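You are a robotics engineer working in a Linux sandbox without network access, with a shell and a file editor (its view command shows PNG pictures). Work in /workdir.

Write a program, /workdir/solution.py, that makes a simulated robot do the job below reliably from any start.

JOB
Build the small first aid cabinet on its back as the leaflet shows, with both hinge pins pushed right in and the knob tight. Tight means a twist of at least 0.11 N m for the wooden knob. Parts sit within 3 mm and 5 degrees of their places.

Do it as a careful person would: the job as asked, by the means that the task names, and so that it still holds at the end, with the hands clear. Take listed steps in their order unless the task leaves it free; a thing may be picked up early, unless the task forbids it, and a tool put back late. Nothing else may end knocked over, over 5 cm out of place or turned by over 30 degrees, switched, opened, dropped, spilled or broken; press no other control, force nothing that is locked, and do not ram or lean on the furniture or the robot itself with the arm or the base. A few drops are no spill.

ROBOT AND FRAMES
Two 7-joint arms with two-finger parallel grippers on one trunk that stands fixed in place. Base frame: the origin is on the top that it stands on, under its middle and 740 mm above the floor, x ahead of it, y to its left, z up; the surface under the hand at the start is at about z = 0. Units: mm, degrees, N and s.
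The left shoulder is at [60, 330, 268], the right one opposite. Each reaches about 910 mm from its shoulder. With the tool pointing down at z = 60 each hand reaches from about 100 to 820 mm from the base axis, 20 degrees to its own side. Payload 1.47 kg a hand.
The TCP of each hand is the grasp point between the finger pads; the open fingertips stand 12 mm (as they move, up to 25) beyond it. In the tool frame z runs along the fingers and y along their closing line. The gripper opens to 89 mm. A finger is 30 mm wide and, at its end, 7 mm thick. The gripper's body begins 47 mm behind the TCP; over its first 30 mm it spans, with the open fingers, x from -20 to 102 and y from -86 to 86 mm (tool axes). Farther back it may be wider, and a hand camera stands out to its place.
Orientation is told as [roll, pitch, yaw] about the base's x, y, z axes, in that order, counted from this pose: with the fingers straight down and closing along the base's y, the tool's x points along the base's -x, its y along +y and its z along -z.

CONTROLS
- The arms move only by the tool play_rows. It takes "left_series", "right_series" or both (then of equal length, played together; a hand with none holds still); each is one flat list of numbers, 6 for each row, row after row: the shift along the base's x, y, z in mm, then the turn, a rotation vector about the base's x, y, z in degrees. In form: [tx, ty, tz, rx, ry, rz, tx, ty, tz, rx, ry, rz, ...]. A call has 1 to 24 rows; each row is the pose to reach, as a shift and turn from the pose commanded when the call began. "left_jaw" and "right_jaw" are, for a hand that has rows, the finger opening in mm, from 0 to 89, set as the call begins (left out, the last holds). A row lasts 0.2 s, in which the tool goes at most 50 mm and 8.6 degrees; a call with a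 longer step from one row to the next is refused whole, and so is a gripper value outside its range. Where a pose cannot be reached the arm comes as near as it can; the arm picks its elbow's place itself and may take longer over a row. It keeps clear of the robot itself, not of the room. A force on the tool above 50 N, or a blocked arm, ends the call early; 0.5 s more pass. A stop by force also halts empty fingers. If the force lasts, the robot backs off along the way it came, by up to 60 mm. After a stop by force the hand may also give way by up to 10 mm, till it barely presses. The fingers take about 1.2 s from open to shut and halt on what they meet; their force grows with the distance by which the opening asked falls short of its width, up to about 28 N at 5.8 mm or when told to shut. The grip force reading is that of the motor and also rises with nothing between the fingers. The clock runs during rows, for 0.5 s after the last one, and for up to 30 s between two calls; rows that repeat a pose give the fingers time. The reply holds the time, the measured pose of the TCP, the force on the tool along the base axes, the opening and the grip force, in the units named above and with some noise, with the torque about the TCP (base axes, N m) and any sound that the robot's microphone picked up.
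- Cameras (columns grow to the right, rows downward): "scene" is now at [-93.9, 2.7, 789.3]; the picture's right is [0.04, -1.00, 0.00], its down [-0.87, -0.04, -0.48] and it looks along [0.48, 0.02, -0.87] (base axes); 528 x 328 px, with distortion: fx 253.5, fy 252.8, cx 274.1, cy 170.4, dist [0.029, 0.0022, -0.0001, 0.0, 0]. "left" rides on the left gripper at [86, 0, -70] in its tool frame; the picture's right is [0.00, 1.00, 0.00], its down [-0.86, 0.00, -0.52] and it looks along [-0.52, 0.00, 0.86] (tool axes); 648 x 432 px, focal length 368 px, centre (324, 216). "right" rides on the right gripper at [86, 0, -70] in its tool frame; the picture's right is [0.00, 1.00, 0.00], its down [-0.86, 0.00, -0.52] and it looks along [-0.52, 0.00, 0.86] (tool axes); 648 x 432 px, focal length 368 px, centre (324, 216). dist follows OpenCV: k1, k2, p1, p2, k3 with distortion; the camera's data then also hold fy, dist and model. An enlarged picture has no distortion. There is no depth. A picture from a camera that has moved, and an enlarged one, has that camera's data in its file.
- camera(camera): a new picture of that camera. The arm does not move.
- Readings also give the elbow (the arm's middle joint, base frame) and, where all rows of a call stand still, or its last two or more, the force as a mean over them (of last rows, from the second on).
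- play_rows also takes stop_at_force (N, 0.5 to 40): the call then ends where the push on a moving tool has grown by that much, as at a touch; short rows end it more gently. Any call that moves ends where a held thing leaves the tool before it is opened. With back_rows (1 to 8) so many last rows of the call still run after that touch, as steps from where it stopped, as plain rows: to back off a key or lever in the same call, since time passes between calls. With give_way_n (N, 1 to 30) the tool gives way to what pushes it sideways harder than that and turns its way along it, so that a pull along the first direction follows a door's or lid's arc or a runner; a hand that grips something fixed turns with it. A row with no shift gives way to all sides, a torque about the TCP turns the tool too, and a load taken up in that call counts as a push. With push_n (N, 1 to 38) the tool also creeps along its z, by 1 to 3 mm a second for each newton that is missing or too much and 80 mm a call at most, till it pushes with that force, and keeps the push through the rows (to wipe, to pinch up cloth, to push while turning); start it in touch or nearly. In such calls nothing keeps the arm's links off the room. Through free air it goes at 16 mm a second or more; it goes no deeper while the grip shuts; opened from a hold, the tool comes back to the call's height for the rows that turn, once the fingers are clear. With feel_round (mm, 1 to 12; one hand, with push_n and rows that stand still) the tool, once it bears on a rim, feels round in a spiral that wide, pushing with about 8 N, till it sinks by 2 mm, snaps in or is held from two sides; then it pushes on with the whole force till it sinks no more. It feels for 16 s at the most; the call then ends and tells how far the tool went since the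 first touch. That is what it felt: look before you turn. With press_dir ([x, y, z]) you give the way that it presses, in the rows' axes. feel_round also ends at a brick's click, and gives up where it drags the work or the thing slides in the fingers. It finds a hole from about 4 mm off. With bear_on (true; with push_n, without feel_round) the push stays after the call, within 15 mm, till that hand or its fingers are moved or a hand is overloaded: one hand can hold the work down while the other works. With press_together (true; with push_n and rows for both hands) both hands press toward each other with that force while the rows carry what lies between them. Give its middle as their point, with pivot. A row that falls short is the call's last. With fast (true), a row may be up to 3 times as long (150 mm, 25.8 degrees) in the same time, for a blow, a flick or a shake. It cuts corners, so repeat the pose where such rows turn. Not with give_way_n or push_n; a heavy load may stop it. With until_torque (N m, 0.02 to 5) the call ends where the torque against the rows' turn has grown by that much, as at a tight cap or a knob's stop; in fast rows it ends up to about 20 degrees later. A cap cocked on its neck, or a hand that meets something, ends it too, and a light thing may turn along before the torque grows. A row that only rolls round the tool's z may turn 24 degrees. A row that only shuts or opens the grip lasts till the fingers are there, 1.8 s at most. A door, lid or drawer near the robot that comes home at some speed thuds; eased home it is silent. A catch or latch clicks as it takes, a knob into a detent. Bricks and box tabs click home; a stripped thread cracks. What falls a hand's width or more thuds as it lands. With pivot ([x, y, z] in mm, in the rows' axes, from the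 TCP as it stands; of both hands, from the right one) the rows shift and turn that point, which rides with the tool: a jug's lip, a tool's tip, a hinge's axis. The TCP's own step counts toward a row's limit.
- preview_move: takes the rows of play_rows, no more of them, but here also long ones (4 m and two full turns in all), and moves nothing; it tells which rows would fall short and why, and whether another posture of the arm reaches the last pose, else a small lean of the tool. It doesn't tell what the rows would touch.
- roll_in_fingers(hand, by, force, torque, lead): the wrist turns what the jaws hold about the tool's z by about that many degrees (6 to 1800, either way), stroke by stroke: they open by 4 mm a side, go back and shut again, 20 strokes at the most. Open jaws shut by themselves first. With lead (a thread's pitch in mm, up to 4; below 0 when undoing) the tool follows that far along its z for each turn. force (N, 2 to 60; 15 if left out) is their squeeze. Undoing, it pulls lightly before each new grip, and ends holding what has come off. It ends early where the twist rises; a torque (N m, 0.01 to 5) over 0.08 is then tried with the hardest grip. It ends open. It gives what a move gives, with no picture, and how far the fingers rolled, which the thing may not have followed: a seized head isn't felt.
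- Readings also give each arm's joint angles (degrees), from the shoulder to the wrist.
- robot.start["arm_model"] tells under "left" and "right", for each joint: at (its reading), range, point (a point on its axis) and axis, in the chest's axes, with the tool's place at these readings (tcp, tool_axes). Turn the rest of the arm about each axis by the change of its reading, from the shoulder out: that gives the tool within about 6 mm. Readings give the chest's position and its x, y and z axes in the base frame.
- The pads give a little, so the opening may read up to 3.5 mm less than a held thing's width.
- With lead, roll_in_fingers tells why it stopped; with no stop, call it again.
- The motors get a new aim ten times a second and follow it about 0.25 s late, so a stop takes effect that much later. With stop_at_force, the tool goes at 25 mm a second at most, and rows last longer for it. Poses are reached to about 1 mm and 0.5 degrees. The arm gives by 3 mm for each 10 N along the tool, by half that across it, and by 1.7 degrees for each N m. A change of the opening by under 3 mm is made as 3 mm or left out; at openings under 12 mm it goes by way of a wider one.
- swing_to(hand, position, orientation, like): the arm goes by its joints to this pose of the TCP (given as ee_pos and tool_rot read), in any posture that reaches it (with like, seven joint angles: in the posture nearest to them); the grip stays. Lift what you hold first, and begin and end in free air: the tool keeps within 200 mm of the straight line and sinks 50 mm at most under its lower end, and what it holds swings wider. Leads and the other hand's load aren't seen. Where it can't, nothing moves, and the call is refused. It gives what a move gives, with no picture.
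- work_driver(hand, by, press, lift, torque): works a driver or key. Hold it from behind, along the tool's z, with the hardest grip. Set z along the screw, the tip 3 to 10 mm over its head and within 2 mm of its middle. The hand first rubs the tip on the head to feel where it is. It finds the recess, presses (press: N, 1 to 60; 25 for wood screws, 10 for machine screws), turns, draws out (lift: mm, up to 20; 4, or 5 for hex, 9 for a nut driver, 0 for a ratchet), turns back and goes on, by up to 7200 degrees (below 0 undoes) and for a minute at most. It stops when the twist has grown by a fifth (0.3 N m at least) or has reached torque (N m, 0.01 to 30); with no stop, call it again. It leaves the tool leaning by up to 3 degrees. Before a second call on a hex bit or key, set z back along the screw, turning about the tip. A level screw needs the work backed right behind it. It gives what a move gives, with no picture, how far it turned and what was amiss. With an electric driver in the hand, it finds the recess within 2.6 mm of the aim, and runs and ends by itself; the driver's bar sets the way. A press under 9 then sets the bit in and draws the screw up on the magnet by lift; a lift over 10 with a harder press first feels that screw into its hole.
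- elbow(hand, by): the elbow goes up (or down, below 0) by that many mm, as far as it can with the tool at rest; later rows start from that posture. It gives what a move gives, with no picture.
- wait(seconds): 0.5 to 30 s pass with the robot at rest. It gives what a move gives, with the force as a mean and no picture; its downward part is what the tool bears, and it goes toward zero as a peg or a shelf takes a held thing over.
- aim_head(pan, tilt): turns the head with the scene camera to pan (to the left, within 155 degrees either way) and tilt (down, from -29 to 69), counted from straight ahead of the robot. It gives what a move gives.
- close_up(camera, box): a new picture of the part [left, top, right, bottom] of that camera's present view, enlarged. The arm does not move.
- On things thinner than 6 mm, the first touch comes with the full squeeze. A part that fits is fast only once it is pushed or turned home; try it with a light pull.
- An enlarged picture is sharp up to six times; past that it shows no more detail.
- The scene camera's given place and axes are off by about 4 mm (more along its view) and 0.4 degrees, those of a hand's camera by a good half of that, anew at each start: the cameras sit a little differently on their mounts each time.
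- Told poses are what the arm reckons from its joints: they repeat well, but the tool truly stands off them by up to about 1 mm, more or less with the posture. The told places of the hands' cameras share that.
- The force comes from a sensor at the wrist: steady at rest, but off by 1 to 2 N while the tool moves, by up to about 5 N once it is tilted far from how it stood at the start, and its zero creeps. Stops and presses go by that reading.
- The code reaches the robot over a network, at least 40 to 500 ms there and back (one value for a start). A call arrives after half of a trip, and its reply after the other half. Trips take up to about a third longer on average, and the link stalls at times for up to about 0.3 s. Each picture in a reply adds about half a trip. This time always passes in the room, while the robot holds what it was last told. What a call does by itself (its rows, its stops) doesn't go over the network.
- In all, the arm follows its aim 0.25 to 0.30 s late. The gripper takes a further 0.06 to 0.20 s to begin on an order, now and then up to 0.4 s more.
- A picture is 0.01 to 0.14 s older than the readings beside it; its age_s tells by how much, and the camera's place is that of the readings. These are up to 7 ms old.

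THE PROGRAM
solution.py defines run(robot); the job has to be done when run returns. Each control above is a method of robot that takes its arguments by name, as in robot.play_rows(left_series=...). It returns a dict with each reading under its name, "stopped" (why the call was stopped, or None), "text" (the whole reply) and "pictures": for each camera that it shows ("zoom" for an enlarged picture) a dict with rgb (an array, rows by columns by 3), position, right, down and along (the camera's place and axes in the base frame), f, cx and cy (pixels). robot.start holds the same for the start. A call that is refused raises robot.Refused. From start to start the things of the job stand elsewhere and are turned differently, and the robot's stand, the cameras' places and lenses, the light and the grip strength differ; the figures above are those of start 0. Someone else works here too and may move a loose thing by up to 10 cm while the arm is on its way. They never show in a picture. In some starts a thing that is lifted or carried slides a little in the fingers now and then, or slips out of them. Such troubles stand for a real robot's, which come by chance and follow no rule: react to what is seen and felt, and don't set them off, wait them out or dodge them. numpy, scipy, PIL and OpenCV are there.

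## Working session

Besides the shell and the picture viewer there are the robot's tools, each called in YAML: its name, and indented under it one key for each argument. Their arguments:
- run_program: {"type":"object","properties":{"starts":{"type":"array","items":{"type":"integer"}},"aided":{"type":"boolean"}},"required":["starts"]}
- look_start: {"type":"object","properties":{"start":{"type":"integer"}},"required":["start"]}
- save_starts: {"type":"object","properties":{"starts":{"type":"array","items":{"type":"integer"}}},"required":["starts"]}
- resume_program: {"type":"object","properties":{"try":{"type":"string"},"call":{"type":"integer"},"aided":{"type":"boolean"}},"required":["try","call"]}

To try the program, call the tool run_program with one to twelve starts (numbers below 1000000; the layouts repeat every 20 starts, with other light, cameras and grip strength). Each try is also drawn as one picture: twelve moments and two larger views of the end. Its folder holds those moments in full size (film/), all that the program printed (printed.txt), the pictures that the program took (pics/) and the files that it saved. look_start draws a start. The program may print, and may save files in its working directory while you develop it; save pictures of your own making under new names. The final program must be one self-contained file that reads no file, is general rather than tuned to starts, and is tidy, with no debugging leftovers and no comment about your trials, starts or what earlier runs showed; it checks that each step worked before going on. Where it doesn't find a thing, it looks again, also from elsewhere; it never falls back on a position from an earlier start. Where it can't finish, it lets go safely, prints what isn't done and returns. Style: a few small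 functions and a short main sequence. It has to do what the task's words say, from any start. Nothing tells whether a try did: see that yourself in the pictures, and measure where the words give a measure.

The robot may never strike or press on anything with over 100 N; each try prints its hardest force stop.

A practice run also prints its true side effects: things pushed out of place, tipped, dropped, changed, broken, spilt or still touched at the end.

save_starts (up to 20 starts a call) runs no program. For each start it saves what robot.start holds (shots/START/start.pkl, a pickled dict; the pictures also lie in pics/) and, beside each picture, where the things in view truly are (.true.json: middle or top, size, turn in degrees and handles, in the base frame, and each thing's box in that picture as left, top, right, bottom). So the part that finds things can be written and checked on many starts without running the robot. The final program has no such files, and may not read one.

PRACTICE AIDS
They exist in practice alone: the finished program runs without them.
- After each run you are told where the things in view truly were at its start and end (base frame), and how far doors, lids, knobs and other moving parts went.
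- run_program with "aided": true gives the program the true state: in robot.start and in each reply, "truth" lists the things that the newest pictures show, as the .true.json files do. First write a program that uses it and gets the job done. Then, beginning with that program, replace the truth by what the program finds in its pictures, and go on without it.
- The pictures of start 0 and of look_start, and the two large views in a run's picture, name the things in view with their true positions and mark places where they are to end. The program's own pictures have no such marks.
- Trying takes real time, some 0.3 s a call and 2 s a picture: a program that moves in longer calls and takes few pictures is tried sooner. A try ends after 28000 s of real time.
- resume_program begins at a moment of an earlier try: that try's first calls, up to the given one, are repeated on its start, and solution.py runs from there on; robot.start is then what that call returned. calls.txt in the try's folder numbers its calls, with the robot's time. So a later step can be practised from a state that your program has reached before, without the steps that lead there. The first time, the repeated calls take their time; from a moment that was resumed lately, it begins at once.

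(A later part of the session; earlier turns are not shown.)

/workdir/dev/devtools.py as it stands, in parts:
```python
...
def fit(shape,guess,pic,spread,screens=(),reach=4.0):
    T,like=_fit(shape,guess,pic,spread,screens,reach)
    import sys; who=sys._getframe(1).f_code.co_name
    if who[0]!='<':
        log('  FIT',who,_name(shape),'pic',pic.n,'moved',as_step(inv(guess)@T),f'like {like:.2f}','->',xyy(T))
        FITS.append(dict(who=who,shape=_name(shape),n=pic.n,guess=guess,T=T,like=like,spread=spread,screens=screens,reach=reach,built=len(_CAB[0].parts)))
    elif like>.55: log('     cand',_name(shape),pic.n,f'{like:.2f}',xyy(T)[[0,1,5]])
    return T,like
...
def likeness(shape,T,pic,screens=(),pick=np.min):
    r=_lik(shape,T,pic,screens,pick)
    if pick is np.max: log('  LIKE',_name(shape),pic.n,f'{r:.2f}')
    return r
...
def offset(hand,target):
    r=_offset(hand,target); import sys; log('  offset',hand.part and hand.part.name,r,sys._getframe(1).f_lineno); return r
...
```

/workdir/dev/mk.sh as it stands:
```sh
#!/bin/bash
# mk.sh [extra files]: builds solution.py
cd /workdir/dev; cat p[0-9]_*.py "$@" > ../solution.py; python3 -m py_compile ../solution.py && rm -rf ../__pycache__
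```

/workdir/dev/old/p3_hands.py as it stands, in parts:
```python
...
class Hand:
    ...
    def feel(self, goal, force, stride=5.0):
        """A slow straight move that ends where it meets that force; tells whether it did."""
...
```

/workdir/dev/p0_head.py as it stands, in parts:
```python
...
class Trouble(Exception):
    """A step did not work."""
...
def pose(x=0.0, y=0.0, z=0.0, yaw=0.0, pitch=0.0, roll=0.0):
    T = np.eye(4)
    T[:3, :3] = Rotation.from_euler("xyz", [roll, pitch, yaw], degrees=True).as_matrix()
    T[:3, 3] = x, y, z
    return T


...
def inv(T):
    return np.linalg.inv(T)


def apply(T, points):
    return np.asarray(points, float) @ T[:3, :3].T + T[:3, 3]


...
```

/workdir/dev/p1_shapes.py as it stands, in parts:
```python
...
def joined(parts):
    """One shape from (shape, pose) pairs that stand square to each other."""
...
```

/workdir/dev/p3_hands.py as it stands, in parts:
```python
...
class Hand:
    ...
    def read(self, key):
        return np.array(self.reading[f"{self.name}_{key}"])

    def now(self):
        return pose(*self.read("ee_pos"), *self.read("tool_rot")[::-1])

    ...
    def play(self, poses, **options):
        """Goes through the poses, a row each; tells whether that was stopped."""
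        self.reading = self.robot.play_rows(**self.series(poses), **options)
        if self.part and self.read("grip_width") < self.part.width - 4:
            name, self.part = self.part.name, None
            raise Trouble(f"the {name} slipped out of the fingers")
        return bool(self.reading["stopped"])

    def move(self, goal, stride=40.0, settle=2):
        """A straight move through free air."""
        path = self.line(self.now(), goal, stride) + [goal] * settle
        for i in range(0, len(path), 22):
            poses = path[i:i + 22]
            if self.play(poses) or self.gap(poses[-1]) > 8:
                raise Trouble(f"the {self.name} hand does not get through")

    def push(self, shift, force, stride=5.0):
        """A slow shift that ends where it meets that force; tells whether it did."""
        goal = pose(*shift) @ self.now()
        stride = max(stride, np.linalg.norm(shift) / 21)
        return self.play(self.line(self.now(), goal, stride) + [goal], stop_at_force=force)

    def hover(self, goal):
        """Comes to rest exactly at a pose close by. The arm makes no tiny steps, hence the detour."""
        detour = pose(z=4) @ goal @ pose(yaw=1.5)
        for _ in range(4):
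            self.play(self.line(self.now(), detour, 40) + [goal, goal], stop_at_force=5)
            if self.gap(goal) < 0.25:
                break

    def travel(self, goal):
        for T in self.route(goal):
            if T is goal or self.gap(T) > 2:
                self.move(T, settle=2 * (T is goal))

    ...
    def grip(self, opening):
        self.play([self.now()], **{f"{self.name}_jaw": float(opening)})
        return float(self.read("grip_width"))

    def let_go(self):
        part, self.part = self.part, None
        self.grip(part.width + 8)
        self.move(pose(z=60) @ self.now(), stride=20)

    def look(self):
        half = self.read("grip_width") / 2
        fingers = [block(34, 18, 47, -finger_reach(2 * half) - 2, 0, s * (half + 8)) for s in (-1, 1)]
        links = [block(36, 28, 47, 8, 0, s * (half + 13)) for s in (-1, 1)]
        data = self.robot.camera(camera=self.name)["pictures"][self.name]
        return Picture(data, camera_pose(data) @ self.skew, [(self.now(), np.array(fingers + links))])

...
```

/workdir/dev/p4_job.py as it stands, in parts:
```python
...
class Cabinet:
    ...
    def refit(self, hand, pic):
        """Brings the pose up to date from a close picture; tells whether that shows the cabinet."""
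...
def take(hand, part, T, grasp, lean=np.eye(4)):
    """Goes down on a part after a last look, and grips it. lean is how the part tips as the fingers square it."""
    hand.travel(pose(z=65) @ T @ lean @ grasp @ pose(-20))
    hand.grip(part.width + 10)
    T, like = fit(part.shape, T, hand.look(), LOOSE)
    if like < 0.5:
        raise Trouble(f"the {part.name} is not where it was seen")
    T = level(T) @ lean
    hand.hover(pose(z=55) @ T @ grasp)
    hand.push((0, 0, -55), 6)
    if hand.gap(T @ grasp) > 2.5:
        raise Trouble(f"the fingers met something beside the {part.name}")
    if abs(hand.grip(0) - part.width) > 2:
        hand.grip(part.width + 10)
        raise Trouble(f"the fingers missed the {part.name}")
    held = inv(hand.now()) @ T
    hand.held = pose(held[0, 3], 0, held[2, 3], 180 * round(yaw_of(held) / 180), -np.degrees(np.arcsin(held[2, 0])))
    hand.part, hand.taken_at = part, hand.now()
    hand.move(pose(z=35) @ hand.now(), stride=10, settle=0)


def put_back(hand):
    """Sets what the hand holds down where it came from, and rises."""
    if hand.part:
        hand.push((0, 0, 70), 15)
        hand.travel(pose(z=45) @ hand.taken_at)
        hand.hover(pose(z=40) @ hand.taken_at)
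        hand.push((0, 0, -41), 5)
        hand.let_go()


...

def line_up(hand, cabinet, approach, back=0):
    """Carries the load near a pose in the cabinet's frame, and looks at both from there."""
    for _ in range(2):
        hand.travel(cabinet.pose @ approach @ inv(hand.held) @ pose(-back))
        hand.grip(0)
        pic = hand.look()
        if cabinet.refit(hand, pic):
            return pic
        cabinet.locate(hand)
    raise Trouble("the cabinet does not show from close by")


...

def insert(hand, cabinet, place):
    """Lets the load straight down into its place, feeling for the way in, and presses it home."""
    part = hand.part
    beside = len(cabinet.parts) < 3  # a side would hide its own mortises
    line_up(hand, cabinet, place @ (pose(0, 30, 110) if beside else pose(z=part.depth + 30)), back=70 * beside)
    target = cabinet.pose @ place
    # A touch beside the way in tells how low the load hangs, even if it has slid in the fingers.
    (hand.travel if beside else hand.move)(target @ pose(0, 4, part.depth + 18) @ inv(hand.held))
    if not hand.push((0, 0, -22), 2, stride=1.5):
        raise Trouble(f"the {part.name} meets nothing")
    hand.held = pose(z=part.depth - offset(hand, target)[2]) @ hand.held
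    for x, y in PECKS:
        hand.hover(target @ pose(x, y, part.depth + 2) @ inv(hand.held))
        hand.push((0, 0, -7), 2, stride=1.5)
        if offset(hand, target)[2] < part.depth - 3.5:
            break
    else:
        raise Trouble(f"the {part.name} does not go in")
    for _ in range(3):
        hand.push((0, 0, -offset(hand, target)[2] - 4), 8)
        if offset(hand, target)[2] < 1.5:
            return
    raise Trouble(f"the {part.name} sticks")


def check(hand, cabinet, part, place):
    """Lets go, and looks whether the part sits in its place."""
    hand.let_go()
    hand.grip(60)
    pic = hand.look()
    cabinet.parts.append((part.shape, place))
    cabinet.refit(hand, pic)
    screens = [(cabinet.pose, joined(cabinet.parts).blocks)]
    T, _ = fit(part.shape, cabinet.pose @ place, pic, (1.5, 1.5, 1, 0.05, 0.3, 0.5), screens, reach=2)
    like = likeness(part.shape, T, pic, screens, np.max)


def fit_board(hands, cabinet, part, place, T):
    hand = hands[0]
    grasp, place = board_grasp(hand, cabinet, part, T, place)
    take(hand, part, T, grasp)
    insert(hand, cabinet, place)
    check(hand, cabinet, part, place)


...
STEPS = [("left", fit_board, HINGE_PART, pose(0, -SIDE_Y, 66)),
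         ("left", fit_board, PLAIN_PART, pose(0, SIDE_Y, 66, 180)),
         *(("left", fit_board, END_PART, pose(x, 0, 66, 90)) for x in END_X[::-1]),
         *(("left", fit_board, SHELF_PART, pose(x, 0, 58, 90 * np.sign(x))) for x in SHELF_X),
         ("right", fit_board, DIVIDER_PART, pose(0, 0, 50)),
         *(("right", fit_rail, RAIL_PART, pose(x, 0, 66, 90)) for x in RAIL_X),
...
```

```bash
cd /workdir/dev; for s in 0 3 9 19; do grep -E -B1 "FIT check|LIKE" ../runs/024_start$s/log.txt | grep -v "^--" | sed 's/  */ /g' | cut -c1-110 | awk '{printf "%s | ", $0} /LIKE/{print ""}' | sed 's/-> [^|]*//g; s/ [0-9.]* FIT//g'; done
```

```text
 refit joined pic 17 moved [ 0.69 -0.42 0.35 0.05 -0.02 0.05] like 0.85 |  check HINGE_SIDE pic 17 moved [ 0.42 -0.07 -0.39 0. -0.32 -0.05] like 0.72 |  192.5 LIKE HINGE_SIDE 17 0.97 | 
 refit joined pic 30 moved [-1.18 -0.52 -0.11 0.07 -0.02 0.1 ] like 0.86 |  check PLAIN_SIDE pic 30 moved [ 0.06 0.11 -0.07 0. -0.18 -0. ] like 0.89 |  717.0 LIKE PLAIN_SIDE 30 0.98 | 
 refit joined pic 34 moved [-0.09 -0.19 0.19 -0. -0.04 -0.1 ] like 0.87 |  check END_BOARD pic 34 moved [-0.28 0.04 -0.85 -0. 0.27 -0.01] like 0.85 |  776.3 LIKE END_BOARD 34 0.93 | 
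 refit joined pic 38 moved [ 0.18 0.1 0.06 -0.03 0.03 0.01] like 0.84 |  check END_BOARD pic 38 moved [ 0.19 -0.08 -0.87 -0. 0.27 -0.05] like 0.79 |  840.7 LIKE END_BOARD 38 0.94 | 
 refit joined pic 42 moved [-0.32 -0.15 -0.08 -0.08 -0.05 0.13] like 0.95 |  check SHELF pic 42 moved [-0. -0.14 -1.22 0. -0.1 0.15] like 0.80 |  914.7 LIKE SHELF 42 0.95 | 
 refit joined pic 46 moved [-0.2 -0.21 0.6 0.13 -0.03 0.05] like 0.84 |  check SHELF pic 46 moved [ 1.46 0.06 -0.88 0. -0.09 -0.02] like 0.77 |  997.1 LIKE SHELF 46 0.86 | 
 refit joined pic 20 moved [ 0.8 -0.11 0.27 0.08 0. -0.02] like 0.87 |  check HINGE_SIDE pic 20 moved [ 0.44 -0.11 -0.47 0. -0.31 -0.07] like 0.77 |  403.2 LIKE HINGE_SIDE 20 0.97 | 
 refit joined pic 24 moved [ 0.03 0.1 0.08 -0. 0.01 -0.12] like 0.82 |  check PLAIN_SIDE pic 24 moved [ 0.08 -0. -0.14 0. -0.17 -0.02] like 0.88 |  474.1 LIKE PLAIN_SIDE 24 0.95 | 
 refit joined pic 28 moved [ 0.04 0.04 0.54 -0.07 -0.01 -0.05] like 0.89 |  check END_BOARD pic 28 moved [-0. 0.07 -0.05 -0. -0. 0.11] like 0.89 |  546.9 LIKE END_BOARD 28 0.91 | 
 refit joined pic 32 moved [ 0.21 0.01 0.31 -0.05 0.05 0.08] like 0.81 |  check END_BOARD pic 32 moved [ 0.76 0.11 -1.06 0. -0.13 0.04] like 0.32 |  601.3 LIKE END_BOARD 32 0.71 | 
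 refit joined pic 36 moved [-0.06 0.04 0.15 -0.1 -0.07 0.03] like 0.96 |  check SHELF pic 36 moved [ 0.54 -0.14 -1.05 0. -0.1 -0.06] like 0.89 |  689.8 LIKE SHELF 36 0.96 | 
 refit joined pic 40 moved [0.26 0.16 0.31 0.05 0.14 0.03] like 0.87 |  check SHELF pic 40 moved [-0.24 -0.29 -1.2 -0. -0.12 0.07] like 0.62 |  753.6 LIKE SHELF 40 0.92 | 
 refit joined pic 17 moved [-0.54 -0.93 0.24 0.07 0.01 -0.01] like 0.93 |  check HINGE_SIDE pic 17 moved [-0.18 -0.78 0.65 0. 0.13 0.38] like 0.84 |  128.3 LIKE HINGE_SIDE 17 0.92 | 
 refit joined pic 21 moved [ 0.23 -0.21 0.16 -0. 0.03 0.12] like 0.93 |  check PLAIN_SIDE pic 21 moved [-0.01 -0.01 0.09 0. -0.16 0. ] like 0.89 |  225.6 LIKE PLAIN_SIDE 21 0.97 | 
 refit joined pic 25 moved [-0.08 -0.5 0.38 -0.05 -0.05 0.05] like 0.92 |  check END_BOARD pic 25 moved [-0.03 0.05 -0.88 -0. 0.33 0.05] like 0.90 |  284.2 LIKE END_BOARD 25 0.94 | 
 refit joined pic 29 moved [ 0.08 0.91 0.36 -0.04 -0.02 0.17] like 0.84 |  check END_BOARD pic 29 moved [ 0.03 0.07 -0.85 -0. 0.28 0.17] like 0.80 |  335.6 LIKE END_BOARD 29 0.94 | 
 refit joined pic 33 moved [ 0.22 -0. 0.46 -0.05 -0.03 0.09] like 0.96 |  check SHELF pic 33 moved [ 0.8 -0.02 -1.16 0. -0.12 0.01] like 0.89 |  390.0 LIKE SHELF 33 0.97 | 
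 refit joined pic 37 moved [ 0.14 -0.35 0.26 0.11 0.1 0.1 ] like 0.88 |  check SHELF pic 37 moved [ 0.37 -0.15 -1.01 0. -0.06 0.11] like 0.89 |  504.7 LIKE SHELF 37 0.90 | 
 refit joined pic 41 moved [-0.23 -0.08 -0.4 0.03 0.04 0.03] like 0.88 |  check DIVIDER pic 41 moved [-0. 0.04 -0.74 -0. -0. 0.1 ] like 0.00 |  603.2 LIKE DIVIDER 41 0.94 | 
 refit joined pic 45 moved [-0.78 -0.24 -0.49 -0.06 0.04 -0.07] like 0.95 |  check RAIL pic 45 moved [ 0. -0.14 -1.45 0. -0.08 0.02] like 0.00 |  655.4 LIKE RAIL 45 0.99 | 
 refit joined pic 49 moved [ 0.2 0.11 -0.76 -0.02 0.01 -0.02] like 0.94 |  check RAIL pic 49 moved [-0. -0.63 -1.07 0. -0.09 0.07] like 0.89 |  755.2 LIKE RAIL 49 1.00 | 
 refit joined pic 56 moved [ 0.27 -0.05 -0.46 -0.08 0.04 0.05] like 0.95 |  check RAIL pic 56 moved [-0. -0.41 -0.94 -0. -0.08 -0.05] like 0.89 |  1007.1 LIKE RAIL 56 1.00 | 
 refit joined pic 17 moved [ 0.57 -1.14 0.12 0. 0.01 -0.69] like 0.95 |  check HINGE_SIDE pic 17 moved [ 0.08 -0.12 0.23 0. 0.03 -0.05] like 0.90 |  143.1 LIKE HINGE_SIDE 17 0.93 | 
```

```bash
cd /workdir/dev; cp p4_job.py old/p4_job_v2.py; cp p3_hands.py old/p3_hands_v2.py; python3 - <<'E'
import re
s=open('p3_hands.py').read()
a=s.index('    def hover(self'); b=s.index('    def travel(')
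s=s[:a]+'''    def feel(self, force=3.0, **options):
        """Feels round for the way in, and lets the load sink into it."""
        self.play([self.now()] * 2, push_n=force, feel_round=4, **options)

'''+s[b:]
open('p3_hands.py','w').write(s)
s=open('p4_job.py').read()
s=s.replace('''    if like < 0.5:
        raise Trouble(f"the {part.name} is not where it was seen")''','''    if like < 0.35:
        raise Trouble(f"the {part.name} is not where it was seen")''')
s=s.replace("hand.hover(pose(z=55) @ T @ grasp)","hand.move(pose(z=55) @ T @ grasp)")
s=s.replace('''        hand.hover(pose(z=40) @ hand.taken_at)
        hand.push((0, 0, -41), 5)''','''        hand.push((0, 0, -46), 5)''')
a=s.index('PECKS = '); b=s.index('def line_up')
s=s[:a]+s[b:]
a=s.index('def insert('); b=s.index('def fit_board')
s=s[:a]+'''def insert(hand, cabinet, place):
    """Lets the load straight down into its place, feeling for the way in, and presses it home."""
    part = hand.part
    beside = len(cabinet.parts) < 3  # a side would hide its own mortises
    for _ in range(4):
        line_up(hand, cabinet, place @ pose(0, 30 * beside, part.depth + 40), back=70 * beside)
        target = cabinet.pose @ place
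        # A touch beside the way in tells how low the load hangs, even if it has slid in the fingers.
        hand.move(target @ pose(0, 4, part.depth + 40) @ inv(hand.held))
        if not (hand.push((0, 0, -30), 3) or hand.push((0, 0, -16), 2, stride=1.5)):
            raise Trouble(f"the {part.name} meets nothing")
        hand.held = pose(z=part.depth - offset(hand, target)[2]) @ hand.held
        hand.move(target @ pose(z=part.depth + 3) @ inv(hand.held))
        hand.feel()
        if offset(hand, target)[2] < part.depth - 3:
            hand.push((0, 0, -offset(hand, target)[2] - 4), 8)
            if offset(hand, target)[2] < 2:
                return
        hand.push((0, 0, part.depth + 10 - offset(hand, target)[2]), 15)
    raise Trouble(f"the {part.name} does not go in")


def check(hand, cabinet, part, place):
    """Lets go, and looks from one side whether the part sits in its place."""
    hand.let_go()
    hand.grip(60)
    hand.move(pose(z=20) @ hand.now() @ pose(y=60 * np.sign(apply(inv(hand.now()), cabinet.pose[:3, 3])[1])))
    pic = hand.look()
    cabinet.parts.append((part.shape, place))
    cabinet.refit(hand, pic)
    screens = [(cabinet.pose, joined(cabinet.parts).blocks)]
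    T, _ = fit(part.shape, cabinet.pose @ place, pic, (1.5, 1.5, 1, 0.05, 0.3, 0.5), screens, reach=2)
    like = likeness(part.shape, T, pic, screens, np.max)


'''+s[b:]
open('p4_job.py','w').write(s)
E
cat > stop_door.py <<'E'
del STEPS[10:]
E
./mk.sh devtools.py stop_door.py
```

```text
(no output)
```

run_program:
  starts: [0,1,2,3,4,9,11,13,17,18,19,6]
  aided: true

```text
start 0: the program ran to its end; ended at 719 s after 402 calls; force stops 1, the hardest at 50 N; side effects: none; picture: runs/027_start0/film.png
truly, at the start (base frame, mm): cabinet back panel middle [387.0, 39.0, 6.0], turned -91.0 degrees; hinge side middle [363.0, 278.0, 47.0], turned -169.0 degrees; plain side middle [372.0, 228.0, 41.0], turned -169.0 degrees; end board middle [331.0, 444.0, 46.0], turned -79.0 degrees; grooved shelf middle [348.0, 358.0, 42.0], turned -79.0 degrees; end board middle [339.0, 401.0, 46.0], turned -79.0 degrees; grooved shelf middle [356.0, 314.0, 42.0], turned -79.0 degrees; divider middle [341.0, -396.0, 30.0], turned 6.0 degrees; guard rail middle [178.0, 117.0, 6.0], turned -2.0 degrees; guard rail middle [135.0, -24.0, 6.0], turned -3.0 degrees; guard rail middle [265.0, 73.0, 6.0], turned -1.0 degrees; glazed cabinet door middle [360.0, -238.0, 30.0], turned 180.0 degrees; hinge pin middle [202.0, -409.0, 13.0], turned -84.0 degrees; hinge pin middle [247.0, -405.0, 13.0], turned -84.0 degrees; wooden knob middle [587.0, -291.0, 15.0], turned -122.0 degrees; board stand middle [352.0, 336.0, 15.0], turned -79.0 degrees
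truly, at the end (base frame, mm): cabinet back panel middle [396.0, 37.0, 6.0], turned -91.0 degrees; hinge side middle [306.0, 38.0, 46.0], turned -91.0 degrees; plain side middle [479.0, 36.0, 40.0], turned 89.0 degrees; end board middle [395.0, -89.0, 45.0], turned -91.0 degrees; grooved shelf middle [397.0, 79.0, 41.0], turned -91.0 degrees; end board middle [398.0, 163.0, 45.0], turned -91.0 degrees; grooved shelf middle [396.0, -5.0, 41.0], turned 89.0 degrees; divider middle [396.0, 37.0, 37.0], turned 89.0 degrees; guard rail middle [396.0, 53.0, 72.0], turned -91.0 degrees; guard rail middle [398.0, 137.0, 72.0], turned -91.0 degrees; guard rail middle [398.0, -34.0, 78.0], turned 178.0 degrees; glazed cabinet door middle [360.0, -238.0, 30.0], turned 180.0 degrees; hinge pin middle [202.0, -409.0, 13.0], turned -85.0 degrees; hinge pin middle [247.0, -405.0, 13.0], turned -85.0 degrees; wooden knob middle [587.0, -291.0, 15.0], turned -122.0 degrees; pin block middle [287.0, -401.0, 8.0], turned -85.0 degrees
635 TROUBLE the fingers missed the rail
end 719.4 63 pics

start 1: the program ran to its end; ended at 727 s after 416 calls; force stops 0; side effects: none; picture: runs/027_start1/film.png
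truly, at the start (base frame, mm): cabinet back panel middle [404.0, -43.0, 6.0], turned -89.0 degrees; hinge side middle [305.0, 206.0, 47.0], turned 166.0 degrees; plain side middle [293.0, 157.0, 41.0], turned 166.0 degrees; end board middle [346.0, 370.0, 46.0], turned -104.0 degrees; grooved shelf middle [325.0, 285.0, 42.0], turned -104.0 degrees; end board middle [336.0, 327.0, 46.0], turned -104.0 degrees; grooved shelf middle [314.0, 242.0, 42.0], turned -104.0 degrees; divider middle [329.0, -496.0, 30.0], turned 13.0 degrees; guard rail middle [149.0, 13.0, 6.0], turned -9.0 degrees; guard rail middle [154.0, -185.0, 6.0], turned -1.0 degrees; guard rail middle [263.0, -50.0, 6.0], turned 12.0 degrees; glazed cabinet door middle [367.0, -316.0, 30.0], turned -178.0 degrees; hinge pin middle [236.0, -517.0, 13.0], turned -77.0 degrees; wooden knob middle [495.0, -521.0, 15.0], turned -89.0 degrees; door rest middle [367.0, -323.0, 9.0], turned 2.0 degrees; board stand middle [320.0, 263.0, 15.0], turned -104.0 degrees
truly, at the end (base frame, mm): cabinet back panel middle [396.0, -33.0, 6.0], turned -88.0 degrees; hinge side middle [306.0, -36.0, 46.0], turned -88.0 degrees; plain side middle [479.0, -30.0, 40.0], turned 92.0 degrees; end board middle [393.0, 93.0, 45.0], turned -88.0 degrees; grooved shelf middle [397.0, -75.0, 41.0], turned 92.0 degrees; end board middle [400.0, -159.0, 45.0], turned -88.0 degrees; grooved shelf middle [395.0, 9.0, 41.0], turned -88.0 degrees; divider middle [329.0, -495.0, 35.0], turned 13.0 degrees; guard rail middle [149.0, 13.0, 6.0], turned -9.0 degrees; guard rail middle [154.0, -185.0, 6.0], turned -1.0 degrees; guard rail middle [263.0, -50.0, 6.0], turned 12.0 degrees; glazed cabinet door middle [367.0, -316.0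, 30.0], turned -178.0 degrees; hinge pin middle [192.0, -527.0, 13.0], turned -77.0 degrees; hinge pin middle [236.0, -517.0, 13.0], turned -77.0 degrees; wooden knob middle [495.0, -521.0, 15.0], turned -89.0 degrees; red knob middle [305.0, 465.0, 16.0], turned -90.0 degrees
597 TROUBLE the divider does not go in
629 TROUBLE the divider is not where it was seen
643 TROUBLE the divider is not where it was seen
657 TROUBLE the divider is not where it was seen
672 TROUBLE the divider is not where it was seen
683 TROUBLE the divider is not where it was seen
705 TROUBLE the divider is not where it was seen
721 TROUBLE the divider is not where it was seen
721 TROUBLE the divider is not where it was seen
Stopped: the divider is not where it was seen. Not done: divider, rail, rail, rail.
end 726.5 71 pics

start 2: the program ran to its end; ended at 1776 s after 922 calls; force stops 0; side effects: none; picture: runs/027_start2/film.png
truly, at the start (base frame, mm): cabinet back panel middle [400.0, 5.0, 6.0], turned -96.0 degrees; hinge side middle [321.0, 252.0, 47.0], turned -176.0 degrees; plain side middle [324.0, 201.0, 41.0], turned -176.0 degrees; end board middle [310.0, 421.0, 46.0], turned -86.0 degrees; grooved shelf middle [316.0, 333.0, 42.0], turned -86.0 degrees; end board middle [313.0, 377.0, 46.0], turned -86.0 degrees; grooved shelf middle [318.0, 289.0, 42.0], turned -86.0 degrees; divider middle [286.0, -448.0, 30.0], turned 21.0 degrees; guard rail middle [160.0, 69.0, 6.0], turned 13.0 degrees; guard rail middle [177.0, -116.0, 6.0], turned -21.0 degrees; guard rail middle [233.0, 75.0, 6.0], turned -3.0 degrees; glazed cabinet door middle [371.0, -275.0, 30.0], turned 179.0 degrees; wooden knob middle [385.0, -442.0, 15.0], turned -107.0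 degrees; door rest middle [371.0, -282.0, 9.0], turned -1.0 degrees; leaflet middle [632.0, -15.0, 133.0], turned -90.0 degrees; board stand middle [317.0, 311.0, 15.0], turned -86.0 degrees
truly, at the end (base frame, mm): cabinet back panel middle [387.0, 2.0, 6.0], turned -95.0 degrees; hinge side middle [295.0, 10.0, 45.0], turned -95.0 degrees; plain side middle [472.0, -5.0, 40.0], turned 85.0 degrees; end board middle [377.0, -123.0, 45.0], turned -95.0 degrees; grooved shelf middle [391.0, 44.0, 41.0], turned -95.0 degrees; end board middle [397.0, 128.0, 45.0], turned -95.0 degrees; grooved shelf middle [384.0, -40.0, 41.0], turned 85.0 degrees; divider middle [387.0, 2.0, 37.0], turned 85.0 degrees; guard rail middle [397.0, 101.0, 40.0], turned 85.0 degrees; guard rail middle [384.0, 17.0, 68.0], turned -96.0 degrees; guard rail middle [237.0, 75.0, 6.0], turned -3.0 degrees; glazed cabinet door middle [371.0, -275.0, 30.0], turned 179.0 degrees; hinge pin middle [155.0, -497.0, 13.0], turned -69.0 degrees; hinge pin middle [197.0, -481.0, 13.0], turned -69.0 degrees; wooden knob middle [385.0, -442.0, 15.0], turned -107.0 degrees; red knob middle [305.0, 515.0, 16.0], turned -90.0 degrees
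793 TROUBLE the cabinet does not show from close by
947 TROUBLE the cabinet does not show from close by
1103 TROUBLE the cabinet does not show from close by
1208 TROUBLE the cabinet does not show from close by
1362 TROUBLE the cabinet does not show from close by
1488 TROUBLE the cabinet does not show from close by
1621 TROUBLE the cabinet does not show from close by
1750 TROUBLE the cabinet does not show from close by
1750 TROUBLE the cabinet does not show from close by
Stopped: the cabinet does not show from close by. Not done: rail.
end 1775.7 167 pics

start 3: the program ran to its end; ended at 932 s after 471 calls; force stops 0; side effects: none; picture: runs/027_start3/film.png
truly, at the start (base frame, mm): cabinet back panel middle [373.0, 38.0, 6.0], turned -94.0 degrees; hinge side middle [284.0, 301.0, 47.0], turned 169.0 degrees; plain side middle [275.0, 251.0, 41.0], turned 169.0 degrees; end board middle [315.0, 468.0, 46.0], turned -101.0 degrees; grooved shelf middle [299.0, 381.0, 42.0], turned -101.0 degrees; end board middle [307.0, 424.0, 46.0], turned -101.0 degrees; grooved shelf middle [291.0, 338.0, 42.0], turned -101.0 degrees; divider middle [361.0, -428.0, 30.0], turned 5.0 degrees; guard rail middle [144.0, 46.0, 6.0], turned 16.0 degrees; guard rail middle [200.0, -75.0, 6.0], turned 0.0 degrees; guard rail middle [239.0, -36.0, 6.0], turned 3.0 degrees; glazed cabinet door middle [367.0, -247.0, 30.0], turned -176.0 degrees; wooden knob middle [505.0, -426.0, 15.0], turned -114.0 degrees; door rest middle [368.0, -254.0, 9.0], turned 4.0 degrees; pin block middle [306.0, -433.0, 8.0], turned -85.0 degrees; board stand middle [295.0, 360.0, 15.0], turned -101.0 degrees
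truly, at the end (base frame, mm): cabinet back panel middle [355.0, 43.0, 6.0], turned -95.0 degrees; hinge side middle [266.0, 51.0, 46.0], turned -95.0 degrees; plain side middle [438.0, 36.0, 40.0], turned 85.0 degrees; end board middle [366.0, 168.0, 45.0], turned -95.0 degrees; grooved shelf middle [353.0, 1.0, 41.0], turned 85.0 degrees; end board middle [346.0, -83.0, 45.0], turned -95.0 degrees; grooved shelf middle [359.0, 85.0, 41.0], turned -95.0 degrees; divider middle [356.0, 43.0, 37.0], turned 85.0 degrees; guard rail middle [363.0, 143.0, 72.0], turned -95.0 degrees; guard rail middle [356.0, 59.0, 72.0], turned -94.0 degrees; guard rail middle [239.0, -36.0, 6.0], turned 3.0 degrees; glazed cabinet door middle [367.0, -247.0, 30.0], turned -176.0 degrees; hinge pin middle [221.0, -440.0, 13.0], turned -86.0 degrees; hinge pin middle [266.0, -436.0, 13.0], turned -86.0 degrees; wooden knob middle [505.0, -426.0, 15.0], turned -114.0 degrees; pin block middle [306.0, -433.0, 8.0], turned -86.0 degrees
646 TROUBLE the cabinet does not show from close by
802 TROUBLE the fingers missed the rail
869 TROUBLE the rail lies where no hand can grip it
876 TROUBLE the rail lies where no hand can grip it
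884 TROUBLE the rail lies where no hand can grip it
890 TROUBLE the rail lies where no hand can grip it
902 TROUBLE the rail lies where no hand can grip it
906 TROUBLE the rail lies where no hand can grip it
913 TROUBLE the rail lies where no hand can grip it
926 TROUBLE the rail lies where no hand can grip it
926 TROUBLE the rail lies where no hand can grip it
Stopped: the rail lies where no hand can grip it. Not done: rail.
end 931.7 82 pics

start 4: the program ran to its end; ended at 1016 s after 560 calls; force stops 0; side effects: none; picture: runs/027_start4/film.png
truly, at the start (base frame, mm): cabinet back panel middle [381.0, -75.0, 6.0], turned -92.0 degrees; hinge side middle [295.0, 208.0, 47.0], turned 163.0 degrees; plain side middle [280.0, 160.0, 41.0], turned 163.0 degrees; end board middle [345.0, 370.0, 46.0], turned -107.0 degrees; grooved shelf middle [319.0, 286.0, 42.0], turned -107.0 degrees; end board middle [332.0, 328.0, 46.0], turned -107.0 degrees; grooved shelf middle [306.0, 244.0, 42.0], turned -107.0 degrees; divider middle [303.0, -513.0, 30.0], turned -3.0 degrees; guard rail middle [145.0, -48.0, 6.0], turned -9.0 degrees; guard rail middle [188.0, -230.0, 6.0], turned -2.0 degrees; guard rail middle [224.0, -59.0, 6.0], turned -1.0 degrees; glazed cabinet door middle [367.0, -344.0, 30.0], turned -179.0 degrees; wooden knob middle [593.0, -488.0, 15.0], turned -67.0 degrees; door rest middle [367.0, -350.0, 9.0], turned 1.0 degrees; leaflet middle [629.0, -80.0, 133.0], turned -90.0 degrees; board stand middle [312.0, 265.0, 15.0], turned -107.0 degrees
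truly, at the end (base frame, mm): cabinet back panel middle [377.0, -71.0, 6.0], turned -93.0 degrees; hinge side middle [287.0, -66.0, 46.0], turned -93.0 degrees; plain side middle [463.0, -75.0, 40.0], turned 87.0 degrees; end board middle [384.0, 55.0, 45.0], turned -93.0 degrees; grooved shelf middle [375.0, -113.0, 41.0], turned 87.0 degrees; end board middle [371.0, -197.0, 45.0], turned -93.0 degrees; grooved shelf middle [380.0, -29.0, 41.0], turned -93.0 degrees; divider middle [377.0, -71.0, 37.0], turned 87.0 degrees; guard rail middle [382.0, -55.0, 68.0], turned -93.0 degrees; guard rail middle [384.0, 29.0, 41.0], turned 87.0 degrees; guard rail middle [383.0, -137.0, 51.0], turned -93.0 degrees; glazed cabinet door middle [367.0, -344.0, 30.0], turned -179.0 degrees; hinge pin middle [163.0, -507.0, 13.0], turned -93.0 degrees; hinge pin middle [208.0, -509.0, 13.0], turned -93.0 degrees; wooden knob middle [593.0, -488.0, 15.0], turned -67.0 degrees; red knob middle [305.0, 465.0, 16.0], turned -90.0 degrees
556 TROUBLE the right hand does not get through
598 TROUBLE the right hand does not get through
637 TROUBLE the right hand does not get through
692 TROUBLE the right hand does not get through
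713 TROUBLE the right hand does not get through
737 TROUBLE the fingers missed the rail
831 TROUBLE the fingers met something beside the rail
855 TROUBLE the fingers met something beside the rail
874 TROUBLE the fingers met something beside the rail
894 TROUBLE the fingers met something beside the rail
end 1015.8 82 pics

start 9: the program ran to its end; ended at 677 s after 382 calls; force stops 1, the hardest at 50 N; side effects: none; picture: runs/027_start9/film.png
truly, at the start (base frame, mm): cabinet back panel middle [367.0, 45.0, 6.0], turned -88.0 degrees; hinge side middle [339.0, 307.0, 47.0], turned 168.0 degrees; plain side middle [328.0, 257.0, 41.0], turned 168.0 degrees; end board middle [373.0, 472.0, 46.0], turned -102.0 degrees; grooved shelf middle [355.0, 386.0, 42.0], turned -102.0 degrees; end board middle [364.0, 429.0, 46.0], turned -102.0 degrees; grooved shelf middle [346.0, 343.0, 42.0], turned -102.0 degrees; divider middle [367.0, -418.0, 30.0], turned -13.0 degrees; guard rail middle [141.0, 31.0, 6.0], turned 10.0 degrees; guard rail middle [193.0, -109.0, 6.0], turned 2.0 degrees; guard rail middle [239.0, 28.0, 6.0], turned 4.0 degrees; glazed cabinet door middle [360.0, -238.0, 30.0], turned 180.0 degrees; wooden knob middle [496.0, -375.0, 15.0], turned -109.0 degrees; board stand middle [351.0, 365.0, 15.0], turned -102.0 degrees; leaflet middle [633.0, 37.0, 133.0], turned -90.0 degrees; short glazing bead middle [415.0, 560.0, 9.0], turned -90.0 degrees
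truly, at the end (base frame, mm): cabinet back panel middle [369.0, 50.0, 6.0], turned -87.0 degrees; hinge side middle [280.0, 45.0, 46.0], turned -87.0 degrees; plain side middle [453.0, 55.0, 40.0], turned 93.0 degrees; end board middle [378.0, -75.0, 45.0], turned -87.0 degrees; grooved shelf middle [373.0, 8.0, 41.0], turned 93.0 degrees; end board middle [363.0, 176.0, 45.0], turned -87.0 degrees; grooved shelf middle [368.0, 92.0, 41.0], turned -87.0 degrees; divider middle [370.0, 51.0, 37.0], turned 93.0 degrees; guard rail middle [364.0, 149.0, 72.0], turned -87.0 degrees; guard rail middle [369.0, 66.0, 72.0], turned -87.0 degrees; guard rail middle [374.0, -18.0, 72.0], turned -86.0 degrees; glazed cabinet door middle [360.0, -238.0, 30.0], turned 180.0 degrees; hinge pin middle [231.0, -386.0, 13.0], turned -102.0 degrees; hinge pin middle [274.0, -396.0, 13.0], turned -102.0 degrees; wooden knob middle [496.0, -375.0, 15.0], turned -109.0 degrees; pin block middle [314.0, -405.0, 8.0], turned -102.0 degrees
620 TROUBLE the fingers missed the rail
end 676.6 61 pics

start 11: the program ran to its end; ended at 909 s after 588 calls; force stops 0; side effects: none; picture: runs/027_start11/film.png
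truly, at the start (base frame, mm): cabinet back panel middle [386.0, -49.0, 6.0], turned -95.0 degrees; hinge side middle [337.0, 201.0, 47.0], turned -167.0 degrees; plain side middle [348.0, 152.0, 41.0], turned -167.0 degrees; end board middle [300.0, 367.0, 46.0], turned -77.0 degrees; grooved shelf middle [319.0, 281.0, 42.0], turned -77.0 degrees; end board middle [310.0, 324.0, 46.0], turned -77.0 degrees; grooved shelf middle [329.0, 238.0, 42.0], turned -77.0 degrees; divider middle [241.0, -483.0, 30.0], turned 12.0 degrees; guard rail middle [191.0, 9.0, 6.0], turned 19.0 degrees; guard rail middle [162.0, -207.0, 6.0], turned -18.0 degrees; guard rail middle [250.0, -52.0, 6.0], turned 1.0 degrees; glazed cabinet door middle [366.0, -327.0, 30.0], turned 178.0 degrees; wooden knob middle [365.0, -497.0, 15.0], turned -84.0 degrees; leaflet middle [629.0, -80.0, 133.0], turned -90.0 degrees; door rest middle [366.0, -334.0, 9.0], turned -2.0 degrees; board stand middle [324.0, 259.0, 15.0], turned -77.0 degrees
truly, at the end (base frame, mm): cabinet back panel middle [386.0, -38.0, 6.0], turned -97.0 degrees; hinge side middle [296.0, -28.0, 46.0], turned -97.0 degrees; plain side middle [468.0, -49.0, 40.0], turned 83.0 degrees; end board middle [371.0, -164.0, 45.0], turned -97.0 degrees; grooved shelf middle [362.0, 125.0, 43.0], turned -105.0 degrees; end board middle [400.0, 86.0, 45.0], turned -97.0 degrees; grooved shelf middle [391.0, 3.0, 41.0], turned -97.0 degrees; divider middle [241.0, -483.0, 30.0], turned 12.0 degrees; guard rail middle [191.0, 9.0, 6.0], turned 19.0 degrees; guard rail middle [162.0, -207.0, 6.0], turned -18.0 degrees; guard rail middle [250.0, -52.0, 6.0], turned 1.0 degrees; glazed cabinet door middle [366.0, -327.0,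 30.0], turned 178.0 degrees; hinge pin middle [104.0, -513.0, 13.0], turned -78.0 degrees; hinge pin middle [148.0, -503.0, 13.0], turned -78.0 degrees; wooden knob middle [365.0, -497.0, 15.0], turned -84.0 degrees; red knob middle [305.0, 465.0, 16.0], turned -90.0 degrees
366 TROUBLE the shelf slipped out of the fingers
524 TROUBLE no shelf is to be seen
579 TROUBLE no shelf is to be seen
632 TROUBLE no shelf is to be seen
688 TROUBLE no shelf is to be seen
744 TROUBLE no shelf is to be seen
797 TROUBLE no shelf is to be seen
849 TROUBLE no shelf is to be seen
904 TROUBLE no shelf is to be seen
904 TROUBLE no shelf is to be seen
Stopped: no shelf is to be seen. Not done: shelf, divider, rail, rail, rail.
end 909.3 130 pics

start 13: the program ran to its end; ended at 1864 s after 962 calls; force stops 0; side effects: none; picture: runs/027_start13/film.png
truly, at the start (base frame, mm): cabinet back panel middle [405.0, -68.0, 6.0], turned -97.0 degrees; hinge side middle [303.0, 207.0, 47.0], turned 164.0 degrees; plain side middle [289.0, 158.0, 41.0], turned 164.0 degrees; end board middle [351.0, 369.0, 46.0], turned -106.0 degrees; grooved shelf middle [326.0, 285.0, 42.0], turned -106.0 degrees; end board middle [339.0, 327.0, 46.0], turned -106.0 degrees; grooved shelf middle [314.0, 242.0, 42.0], turned -106.0 degrees; divider middle [347.0, -571.0, 30.0], turned -35.0 degrees; guard rail middle [130.0, -51.0, 6.0], turned -18.0 degrees; guard rail middle [196.0, -194.0, 6.0], turned -2.0 degrees; guard rail middle [223.0, 0.0, 6.0], turned -13.0 degrees; glazed cabinet door middle [374.0, -338.0, 30.0], turned 179.0 degrees; wooden knob middle [547.0, -500.0, 15.0], turned -105.0 degrees; leaflet middle [629.0, -80.0, 133.0], turned -90.0 degrees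; door rest middle [374.0, -344.0, 9.0], turned -1.0 degrees; board stand middle [320.0, 263.0, 15.0], turned -106.0 degrees
truly, at the end (base frame, mm): cabinet back panel middle [396.0, -58.0, 6.0], turned -95.0 degrees; hinge side middle [303.0, -50.0, 45.0], turned -95.0 degrees; plain side middle [481.0, -64.0, 40.0], turned 85.0 degrees; end board middle [406.0, 68.0, 45.0], turned -95.0 degrees; grooved shelf middle [393.0, -99.0, 41.0], turned 85.0 degrees; end board middle [386.0, -183.0, 45.0], turned -95.0 degrees; grooved shelf middle [400.0, -16.0, 41.0], turned -95.0 degrees; divider middle [396.0, -57.0, 37.0], turned 85.0 degrees; guard rail middle [402.0, 42.0, 40.0], turned -95.0 degrees; guard rail middle [400.0, -44.0, 68.0], turned -92.0 degrees; guard rail middle [169.0, -26.0, 6.0], turned -10.0 degrees; glazed cabinet door middle [374.0, -338.0, 30.0], turned 179.0 degrees; hinge pin middle [232.0, -492.0, 13.0], turned -125.0 degrees; hinge pin middle [269.0, -517.0, 13.0], turned -125.0 degrees; wooden knob middle [547.0, -500.0, 15.0], turned -105.0 degrees; red knob middle [305.0, 465.0, 16.0], turned -90.0 degrees
356 TROUBLE the end board meets nothing
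819 TROUBLE the fingers missed the rail
955 TROUBLE the cabinet does not show from close by
1113 TROUBLE the cabinet does not show from close by
1241 TROUBLE the cabinet does not show from close by
1392 TROUBLE the cabinet does not show from close by
1541 TROUBLE the cabinet does not show from close by
1704 TROUBLE the cabinet does not show from close by
1840 TROUBLE the cabinet does not show from close by
1840 TROUBLE the cabinet does not show from close by
Stopped: the cabinet does not show from close by. Not done: rail.
end 1863.6 176 pics

start 17: the program ran to its end; ended at 701 s after 396 calls; force stops 0; side effects: none; picture: runs/027_start17/film.png
truly, at the start (base frame, mm): cabinet back panel middle [385.0, -55.0, 6.0], turned -93.0 degrees; hinge side middle [273.0, 192.0, 47.0], turned 170.0 degrees; plain side middle [264.0, 142.0, 41.0], turned 170.0 degrees; end board middle [302.0, 358.0, 46.0], turned -100.0 degrees; grooved shelf middle [287.0, 272.0, 42.0], turned -100.0 degrees; end board middle [295.0, 315.0, 46.0], turned -100.0 degrees; grooved shelf middle [280.0, 228.0, 42.0], turned -100.0 degrees; divider middle [261.0, -555.0, 30.0], turned -35.0 degrees; guard rail middle [141.0, -16.0, 6.0], turned -15.0 degrees; guard rail middle [174.0, -205.0, 6.0], turned -9.0 degrees; guard rail middle [218.0, -15.0, 6.0], turned 7.0 degrees; glazed cabinet door middle [366.0, -323.0, 30.0], turned -179.0 degrees; wooden knob middle [514.0, -501.0, 15.0], turned -74.0 degrees; leaflet middle [624.0, -84.0, 133.0], turned -89.0 degrees; door rest middle [366.0, -329.0, 9.0], turned 1.0 degrees; board stand middle [283.0, 250.0, 15.0], turned -100.0 degrees
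truly, at the end (base frame, mm): cabinet back panel middle [387.0, -53.0, 6.0], turned -93.0 degrees; hinge side middle [296.0, -47.0, 45.0], turned -93.0 degrees; plain side middle [473.0, -58.0, 40.0], turned 87.0 degrees; end board middle [394.0, 73.0, 45.0], turned -93.0 degrees; grooved shelf middle [386.0, -95.0, 41.0], turned 87.0 degrees; end board middle [381.0, -178.0, 45.0], turned -93.0 degrees; grooved shelf middle [390.0, -11.0, 41.0], turned -93.0 degrees; divider middle [388.0, -53.0, 37.0], turned 87.0 degrees; guard rail middle [395.0, 47.0, 41.0], turned -93.0 degrees; guard rail middle [394.0, -34.0, 68.0], turned 85.0 degrees; guard rail middle [381.0, -119.0, 45.0], turned 87.0 degrees; glazed cabinet door middle [366.0, -323.0, 30.0], turned -179.0 degrees; hinge pin middle [147.0, -474.0, 13.0], turned -125.0 degrees; hinge pin middle [183.0, -500.0, 13.0], turned -125.0 degrees; wooden knob middle [514.0, -501.0, 15.0], turned -74.0 degrees; red knob middle [305.0, 465.0, 16.0], turned -90.0 degrees
491 TROUBLE the fingers met something beside the rail
end 700.8 63 pics

start 18: the program ran to its end; ended at 627 s after 345 calls; force stops 0; side effects: none; picture: runs/027_start18/film.png
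truly, at the start (base frame, mm): cabinet back panel middle [379.0, 19.0, 6.0], turned -94.0 degrees; hinge side middle [380.0, 281.0, 47.0], turned 163.0 degrees; plain side middle [364.0, 233.0, 41.0], turned 163.0 degrees; end board middle [430.0, 442.0, 46.0], turned -107.0 degrees; grooved shelf middle [404.0, 359.0, 42.0], turned -107.0 degrees; end board middle [417.0, 400.0, 46.0], turned -107.0 degrees; grooved shelf middle [391.0, 317.0, 42.0], turned -107.0 degrees; divider middle [321.0, -445.0, 30.0], turned -21.0 degrees; guard rail middle [162.0, 142.0, 6.0], turned 19.0 degrees; guard rail middle [170.0, -32.0, 6.0], turned 21.0 degrees; guard rail middle [245.0, 36.0, 6.0], turned 0.0 degrees; glazed cabinet door middle [360.0, -238.0, 30.0], turned 180.0 degrees; hinge pin middle [190.0, -396.0, 13.0], turned -111.0 degrees; hinge pin middle [232.0, -412.0, 13.0], turned -111.0 degrees; wooden knob middle [503.0, -407.0, 15.0], turned -52.0 degrees; leaflet middle [619.0, -20.0, 133.0], turned -90.0 degrees
truly, at the end (base frame, mm): cabinet back panel middle [379.0, 22.0, 6.0], turned -94.0 degrees; hinge side middle [288.0, 29.0, 45.0], turned -94.0 degrees; plain side middle [465.0, 16.0, 40.0], turned 86.0 degrees; end board middle [370.0, -103.0, 45.0], turned -94.0 degrees; grooved shelf middle [376.0, -20.0, 41.0], turned 86.0 degrees; end board middle [389.0, 148.0, 45.0], turned -94.0 degrees; grooved shelf middle [383.0, 64.0, 41.0], turned -94.0 degrees; divider middle [379.0, 22.0, 37.0], turned 86.0 degrees; guard rail middle [389.0, 121.0, 41.0], turned -94.0 degrees; guard rail middle [385.0, 38.0, 68.0], turned -95.0 degrees; guard rail middle [371.0, -45.0, 45.0], turned -94.0 degrees; glazed cabinet door middle [360.0, -238.0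, 30.0], turned 180.0 degrees; hinge pin middle [190.0, -396.0, 13.0], turned -111.0 degrees; hinge pin middle [232.0, -412.0, 13.0], turned -111.0 degrees; wooden knob middle [503.0, -407.0, 15.0], turned -52.0 degrees; pin block middle [269.0, -426.0, 8.0], turned -111.0 degrees
end 626.9 54 pics

start 19: the program ran to its end; ended at 908 s after 491 calls; force stops 0; side effects: none; picture: runs/027_start19/film.png
truly, at the start (base frame, mm): cabinet back panel middle [316.0, -19.0, 6.0], turned -90.0 degrees; hinge side middle [258.0, 239.0, 47.0], turned -172.0 degrees; plain side middle [265.0, 188.0, 41.0], turned -172.0 degrees; end board middle [234.0, 406.0, 46.0], turned -82.0 degrees; grooved shelf middle [246.0, 319.0, 42.0], turned -82.0 degrees; end board middle [240.0, 363.0, 46.0], turned -82.0 degrees; grooved shelf middle [253.0, 275.0, 42.0], turned -82.0 degrees; divider middle [320.0, -449.0, 30.0], turned -5.0 degrees; guard rail middle [99.0, 63.0, 6.0], turned 5.0 degrees; guard rail middle [126.0, -178.0, 6.0], turned 3.0 degrees; guard rail middle [170.0, -52.0, 6.0], turned 9.0 degrees; glazed cabinet door middle [313.0, -276.0, 30.0], turned 179.0 degrees; hinge pin middle [225.0, -440.0, 13.0], turned -95.0 degrees; wooden knob middle [497.0, -360.0, 15.0], turned -109.0 degrees; leaflet middle [579.0, -30.0, 133.0], turned -90.0 degrees; door rest middle [312.0, -283.0, 9.0], turned -1.0 degrees
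truly, at the end (base frame, mm): cabinet back panel middle [313.0, -23.0, 6.0], turned -90.0 degrees; hinge side middle [223.0, -24.0, 46.0], turned -90.0 degrees; plain side middle [396.0, -23.0, 40.0], turned 90.0 degrees; end board middle [313.0, -149.0, 45.0], turned -90.0 degrees; grooved shelf middle [313.0, 19.0, 41.0], turned -90.0 degrees; end board middle [312.0, 103.0, 45.0], turned -90.0 degrees; grooved shelf middle [262.0, 226.0, 59.0], turned -108.0 degrees; divider middle [320.0, -449.0, 30.0], turned -5.0 degrees; guard rail middle [99.0, 63.0, 6.0], turned 5.0 degrees; guard rail middle [126.0, -178.0, 6.0], turned 3.0 degrees; guard rail middle [170.0, -52.0, 6.0], turned 9.0 degrees; glazed cabinet door middle [313.0, -276.0, 30.0], turned 179.0 degrees; hinge pin middle [180.0, -436.0, 13.0], turned -95.0 degrees; hinge pin middle [225.0, -440.0, 13.0], turned -95.0 degrees; wooden knob middle [497.0, -360.0, 15.0], turned -109.0 degrees; pin block middle [265.0, -444.0, 8.0], turned -95.0 degrees
474 TROUBLE the shelf meets nothing
519 TROUBLE the shelf slipped out of the fingers
581 TROUBLE no shelf is to be seen
647 TROUBLE no shelf is to be seen
710 TROUBLE no shelf is to be seen
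774 TROUBLE no shelf is to be seen
839 TROUBLE no shelf is to be seen
902 TROUBLE no shelf is to be seen
902 TROUBLE no shelf is to be seen
Stopped: no shelf is to be seen. Not done: shelf, divider, rail, rail, rail.
end 907.6 100 pics

start 6: the program ran to its end; ended at 764 s after 367 calls; force stops 0; side effects: none; picture: runs/027_start6/film.png
truly, at the start (base frame, mm): cabinet back panel middle [399.0, 51.0, 6.0], turned -81.0 degrees; hinge side middle [398.0, 303.0, 47.0], turned -180.0 degrees; plain side middle [398.0, 252.0, 41.0], turned -180.0 degrees; end board middle [397.0, 472.0, 46.0], turned -90.0 degrees; grooved shelf middle [397.0, 384.0, 42.0], turned -90.0 degrees; end board middle [397.0, 428.0, 46.0], turned -90.0 degrees; grooved shelf middle [397.0, 340.0, 42.0], turned -90.0 degrees; divider middle [355.0, -398.0, 30.0], turned 13.0 degrees; guard rail middle [177.0, 169.0, 6.0], turned 11.0 degrees; guard rail middle [186.0, -141.0, 6.0], turned -4.0 degrees; guard rail middle [222.0, -31.0, 6.0], turned 1.0 degrees; glazed cabinet door middle [374.0, -243.0, 30.0], turned -178.0 degrees; hinge pin middle [218.0, -429.0, 13.0], turned -77.0 degrees; hinge pin middle [262.0, -419.0, 13.0], turned -77.0 degrees; wooden knob middle [486.0, -386.0, 15.0], turned -99.0 degrees; leaflet middle [629.0, 20.0, 133.0], turned -90.0 degrees
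truly, at the end (base frame, mm): cabinet back panel middle [401.0, 56.0, 6.0], turned -82.0 degrees; hinge side middle [312.0, 43.0, 46.0], turned -82.0 degrees; plain side middle [483.0, 68.0, 40.0], turned 98.0 degrees; end board middle [420.0, -68.0, 45.0], turned -82.0 degrees; grooved shelf middle [395.0, 98.0, 41.0], turned -82.0 degrees; end board middle [383.0, 181.0, 45.0], turned -82.0 degrees; grooved shelf middle [407.0, 15.0, 41.0], turned 98.0 degrees; divider middle [401.0, 56.0, 37.0], turned 98.0 degrees; guard rail middle [398.0, 72.0, 72.0], turned -82.0 degrees; guard rail middle [386.0, 155.0, 72.0], turned -82.0 degrees; guard rail middle [411.0, -11.0, 72.0], turned -82.0 degrees; glazed cabinet door middle [374.0, -243.0, 30.0], turned -178.0 degrees; hinge pin middle [218.0, -429.0, 13.0], turned -78.0 degrees; hinge pin middle [262.0, -419.0, 13.0], turned -78.0 degrees; wooden knob middle [486.0, -386.0, 15.0], turned -99.0 degrees; pin block middle [301.0, -411.0, 8.0], turned -78.0 degrees
498 TROUBLE the divider slipped out of the fingers
end 763.6 58 pics
```

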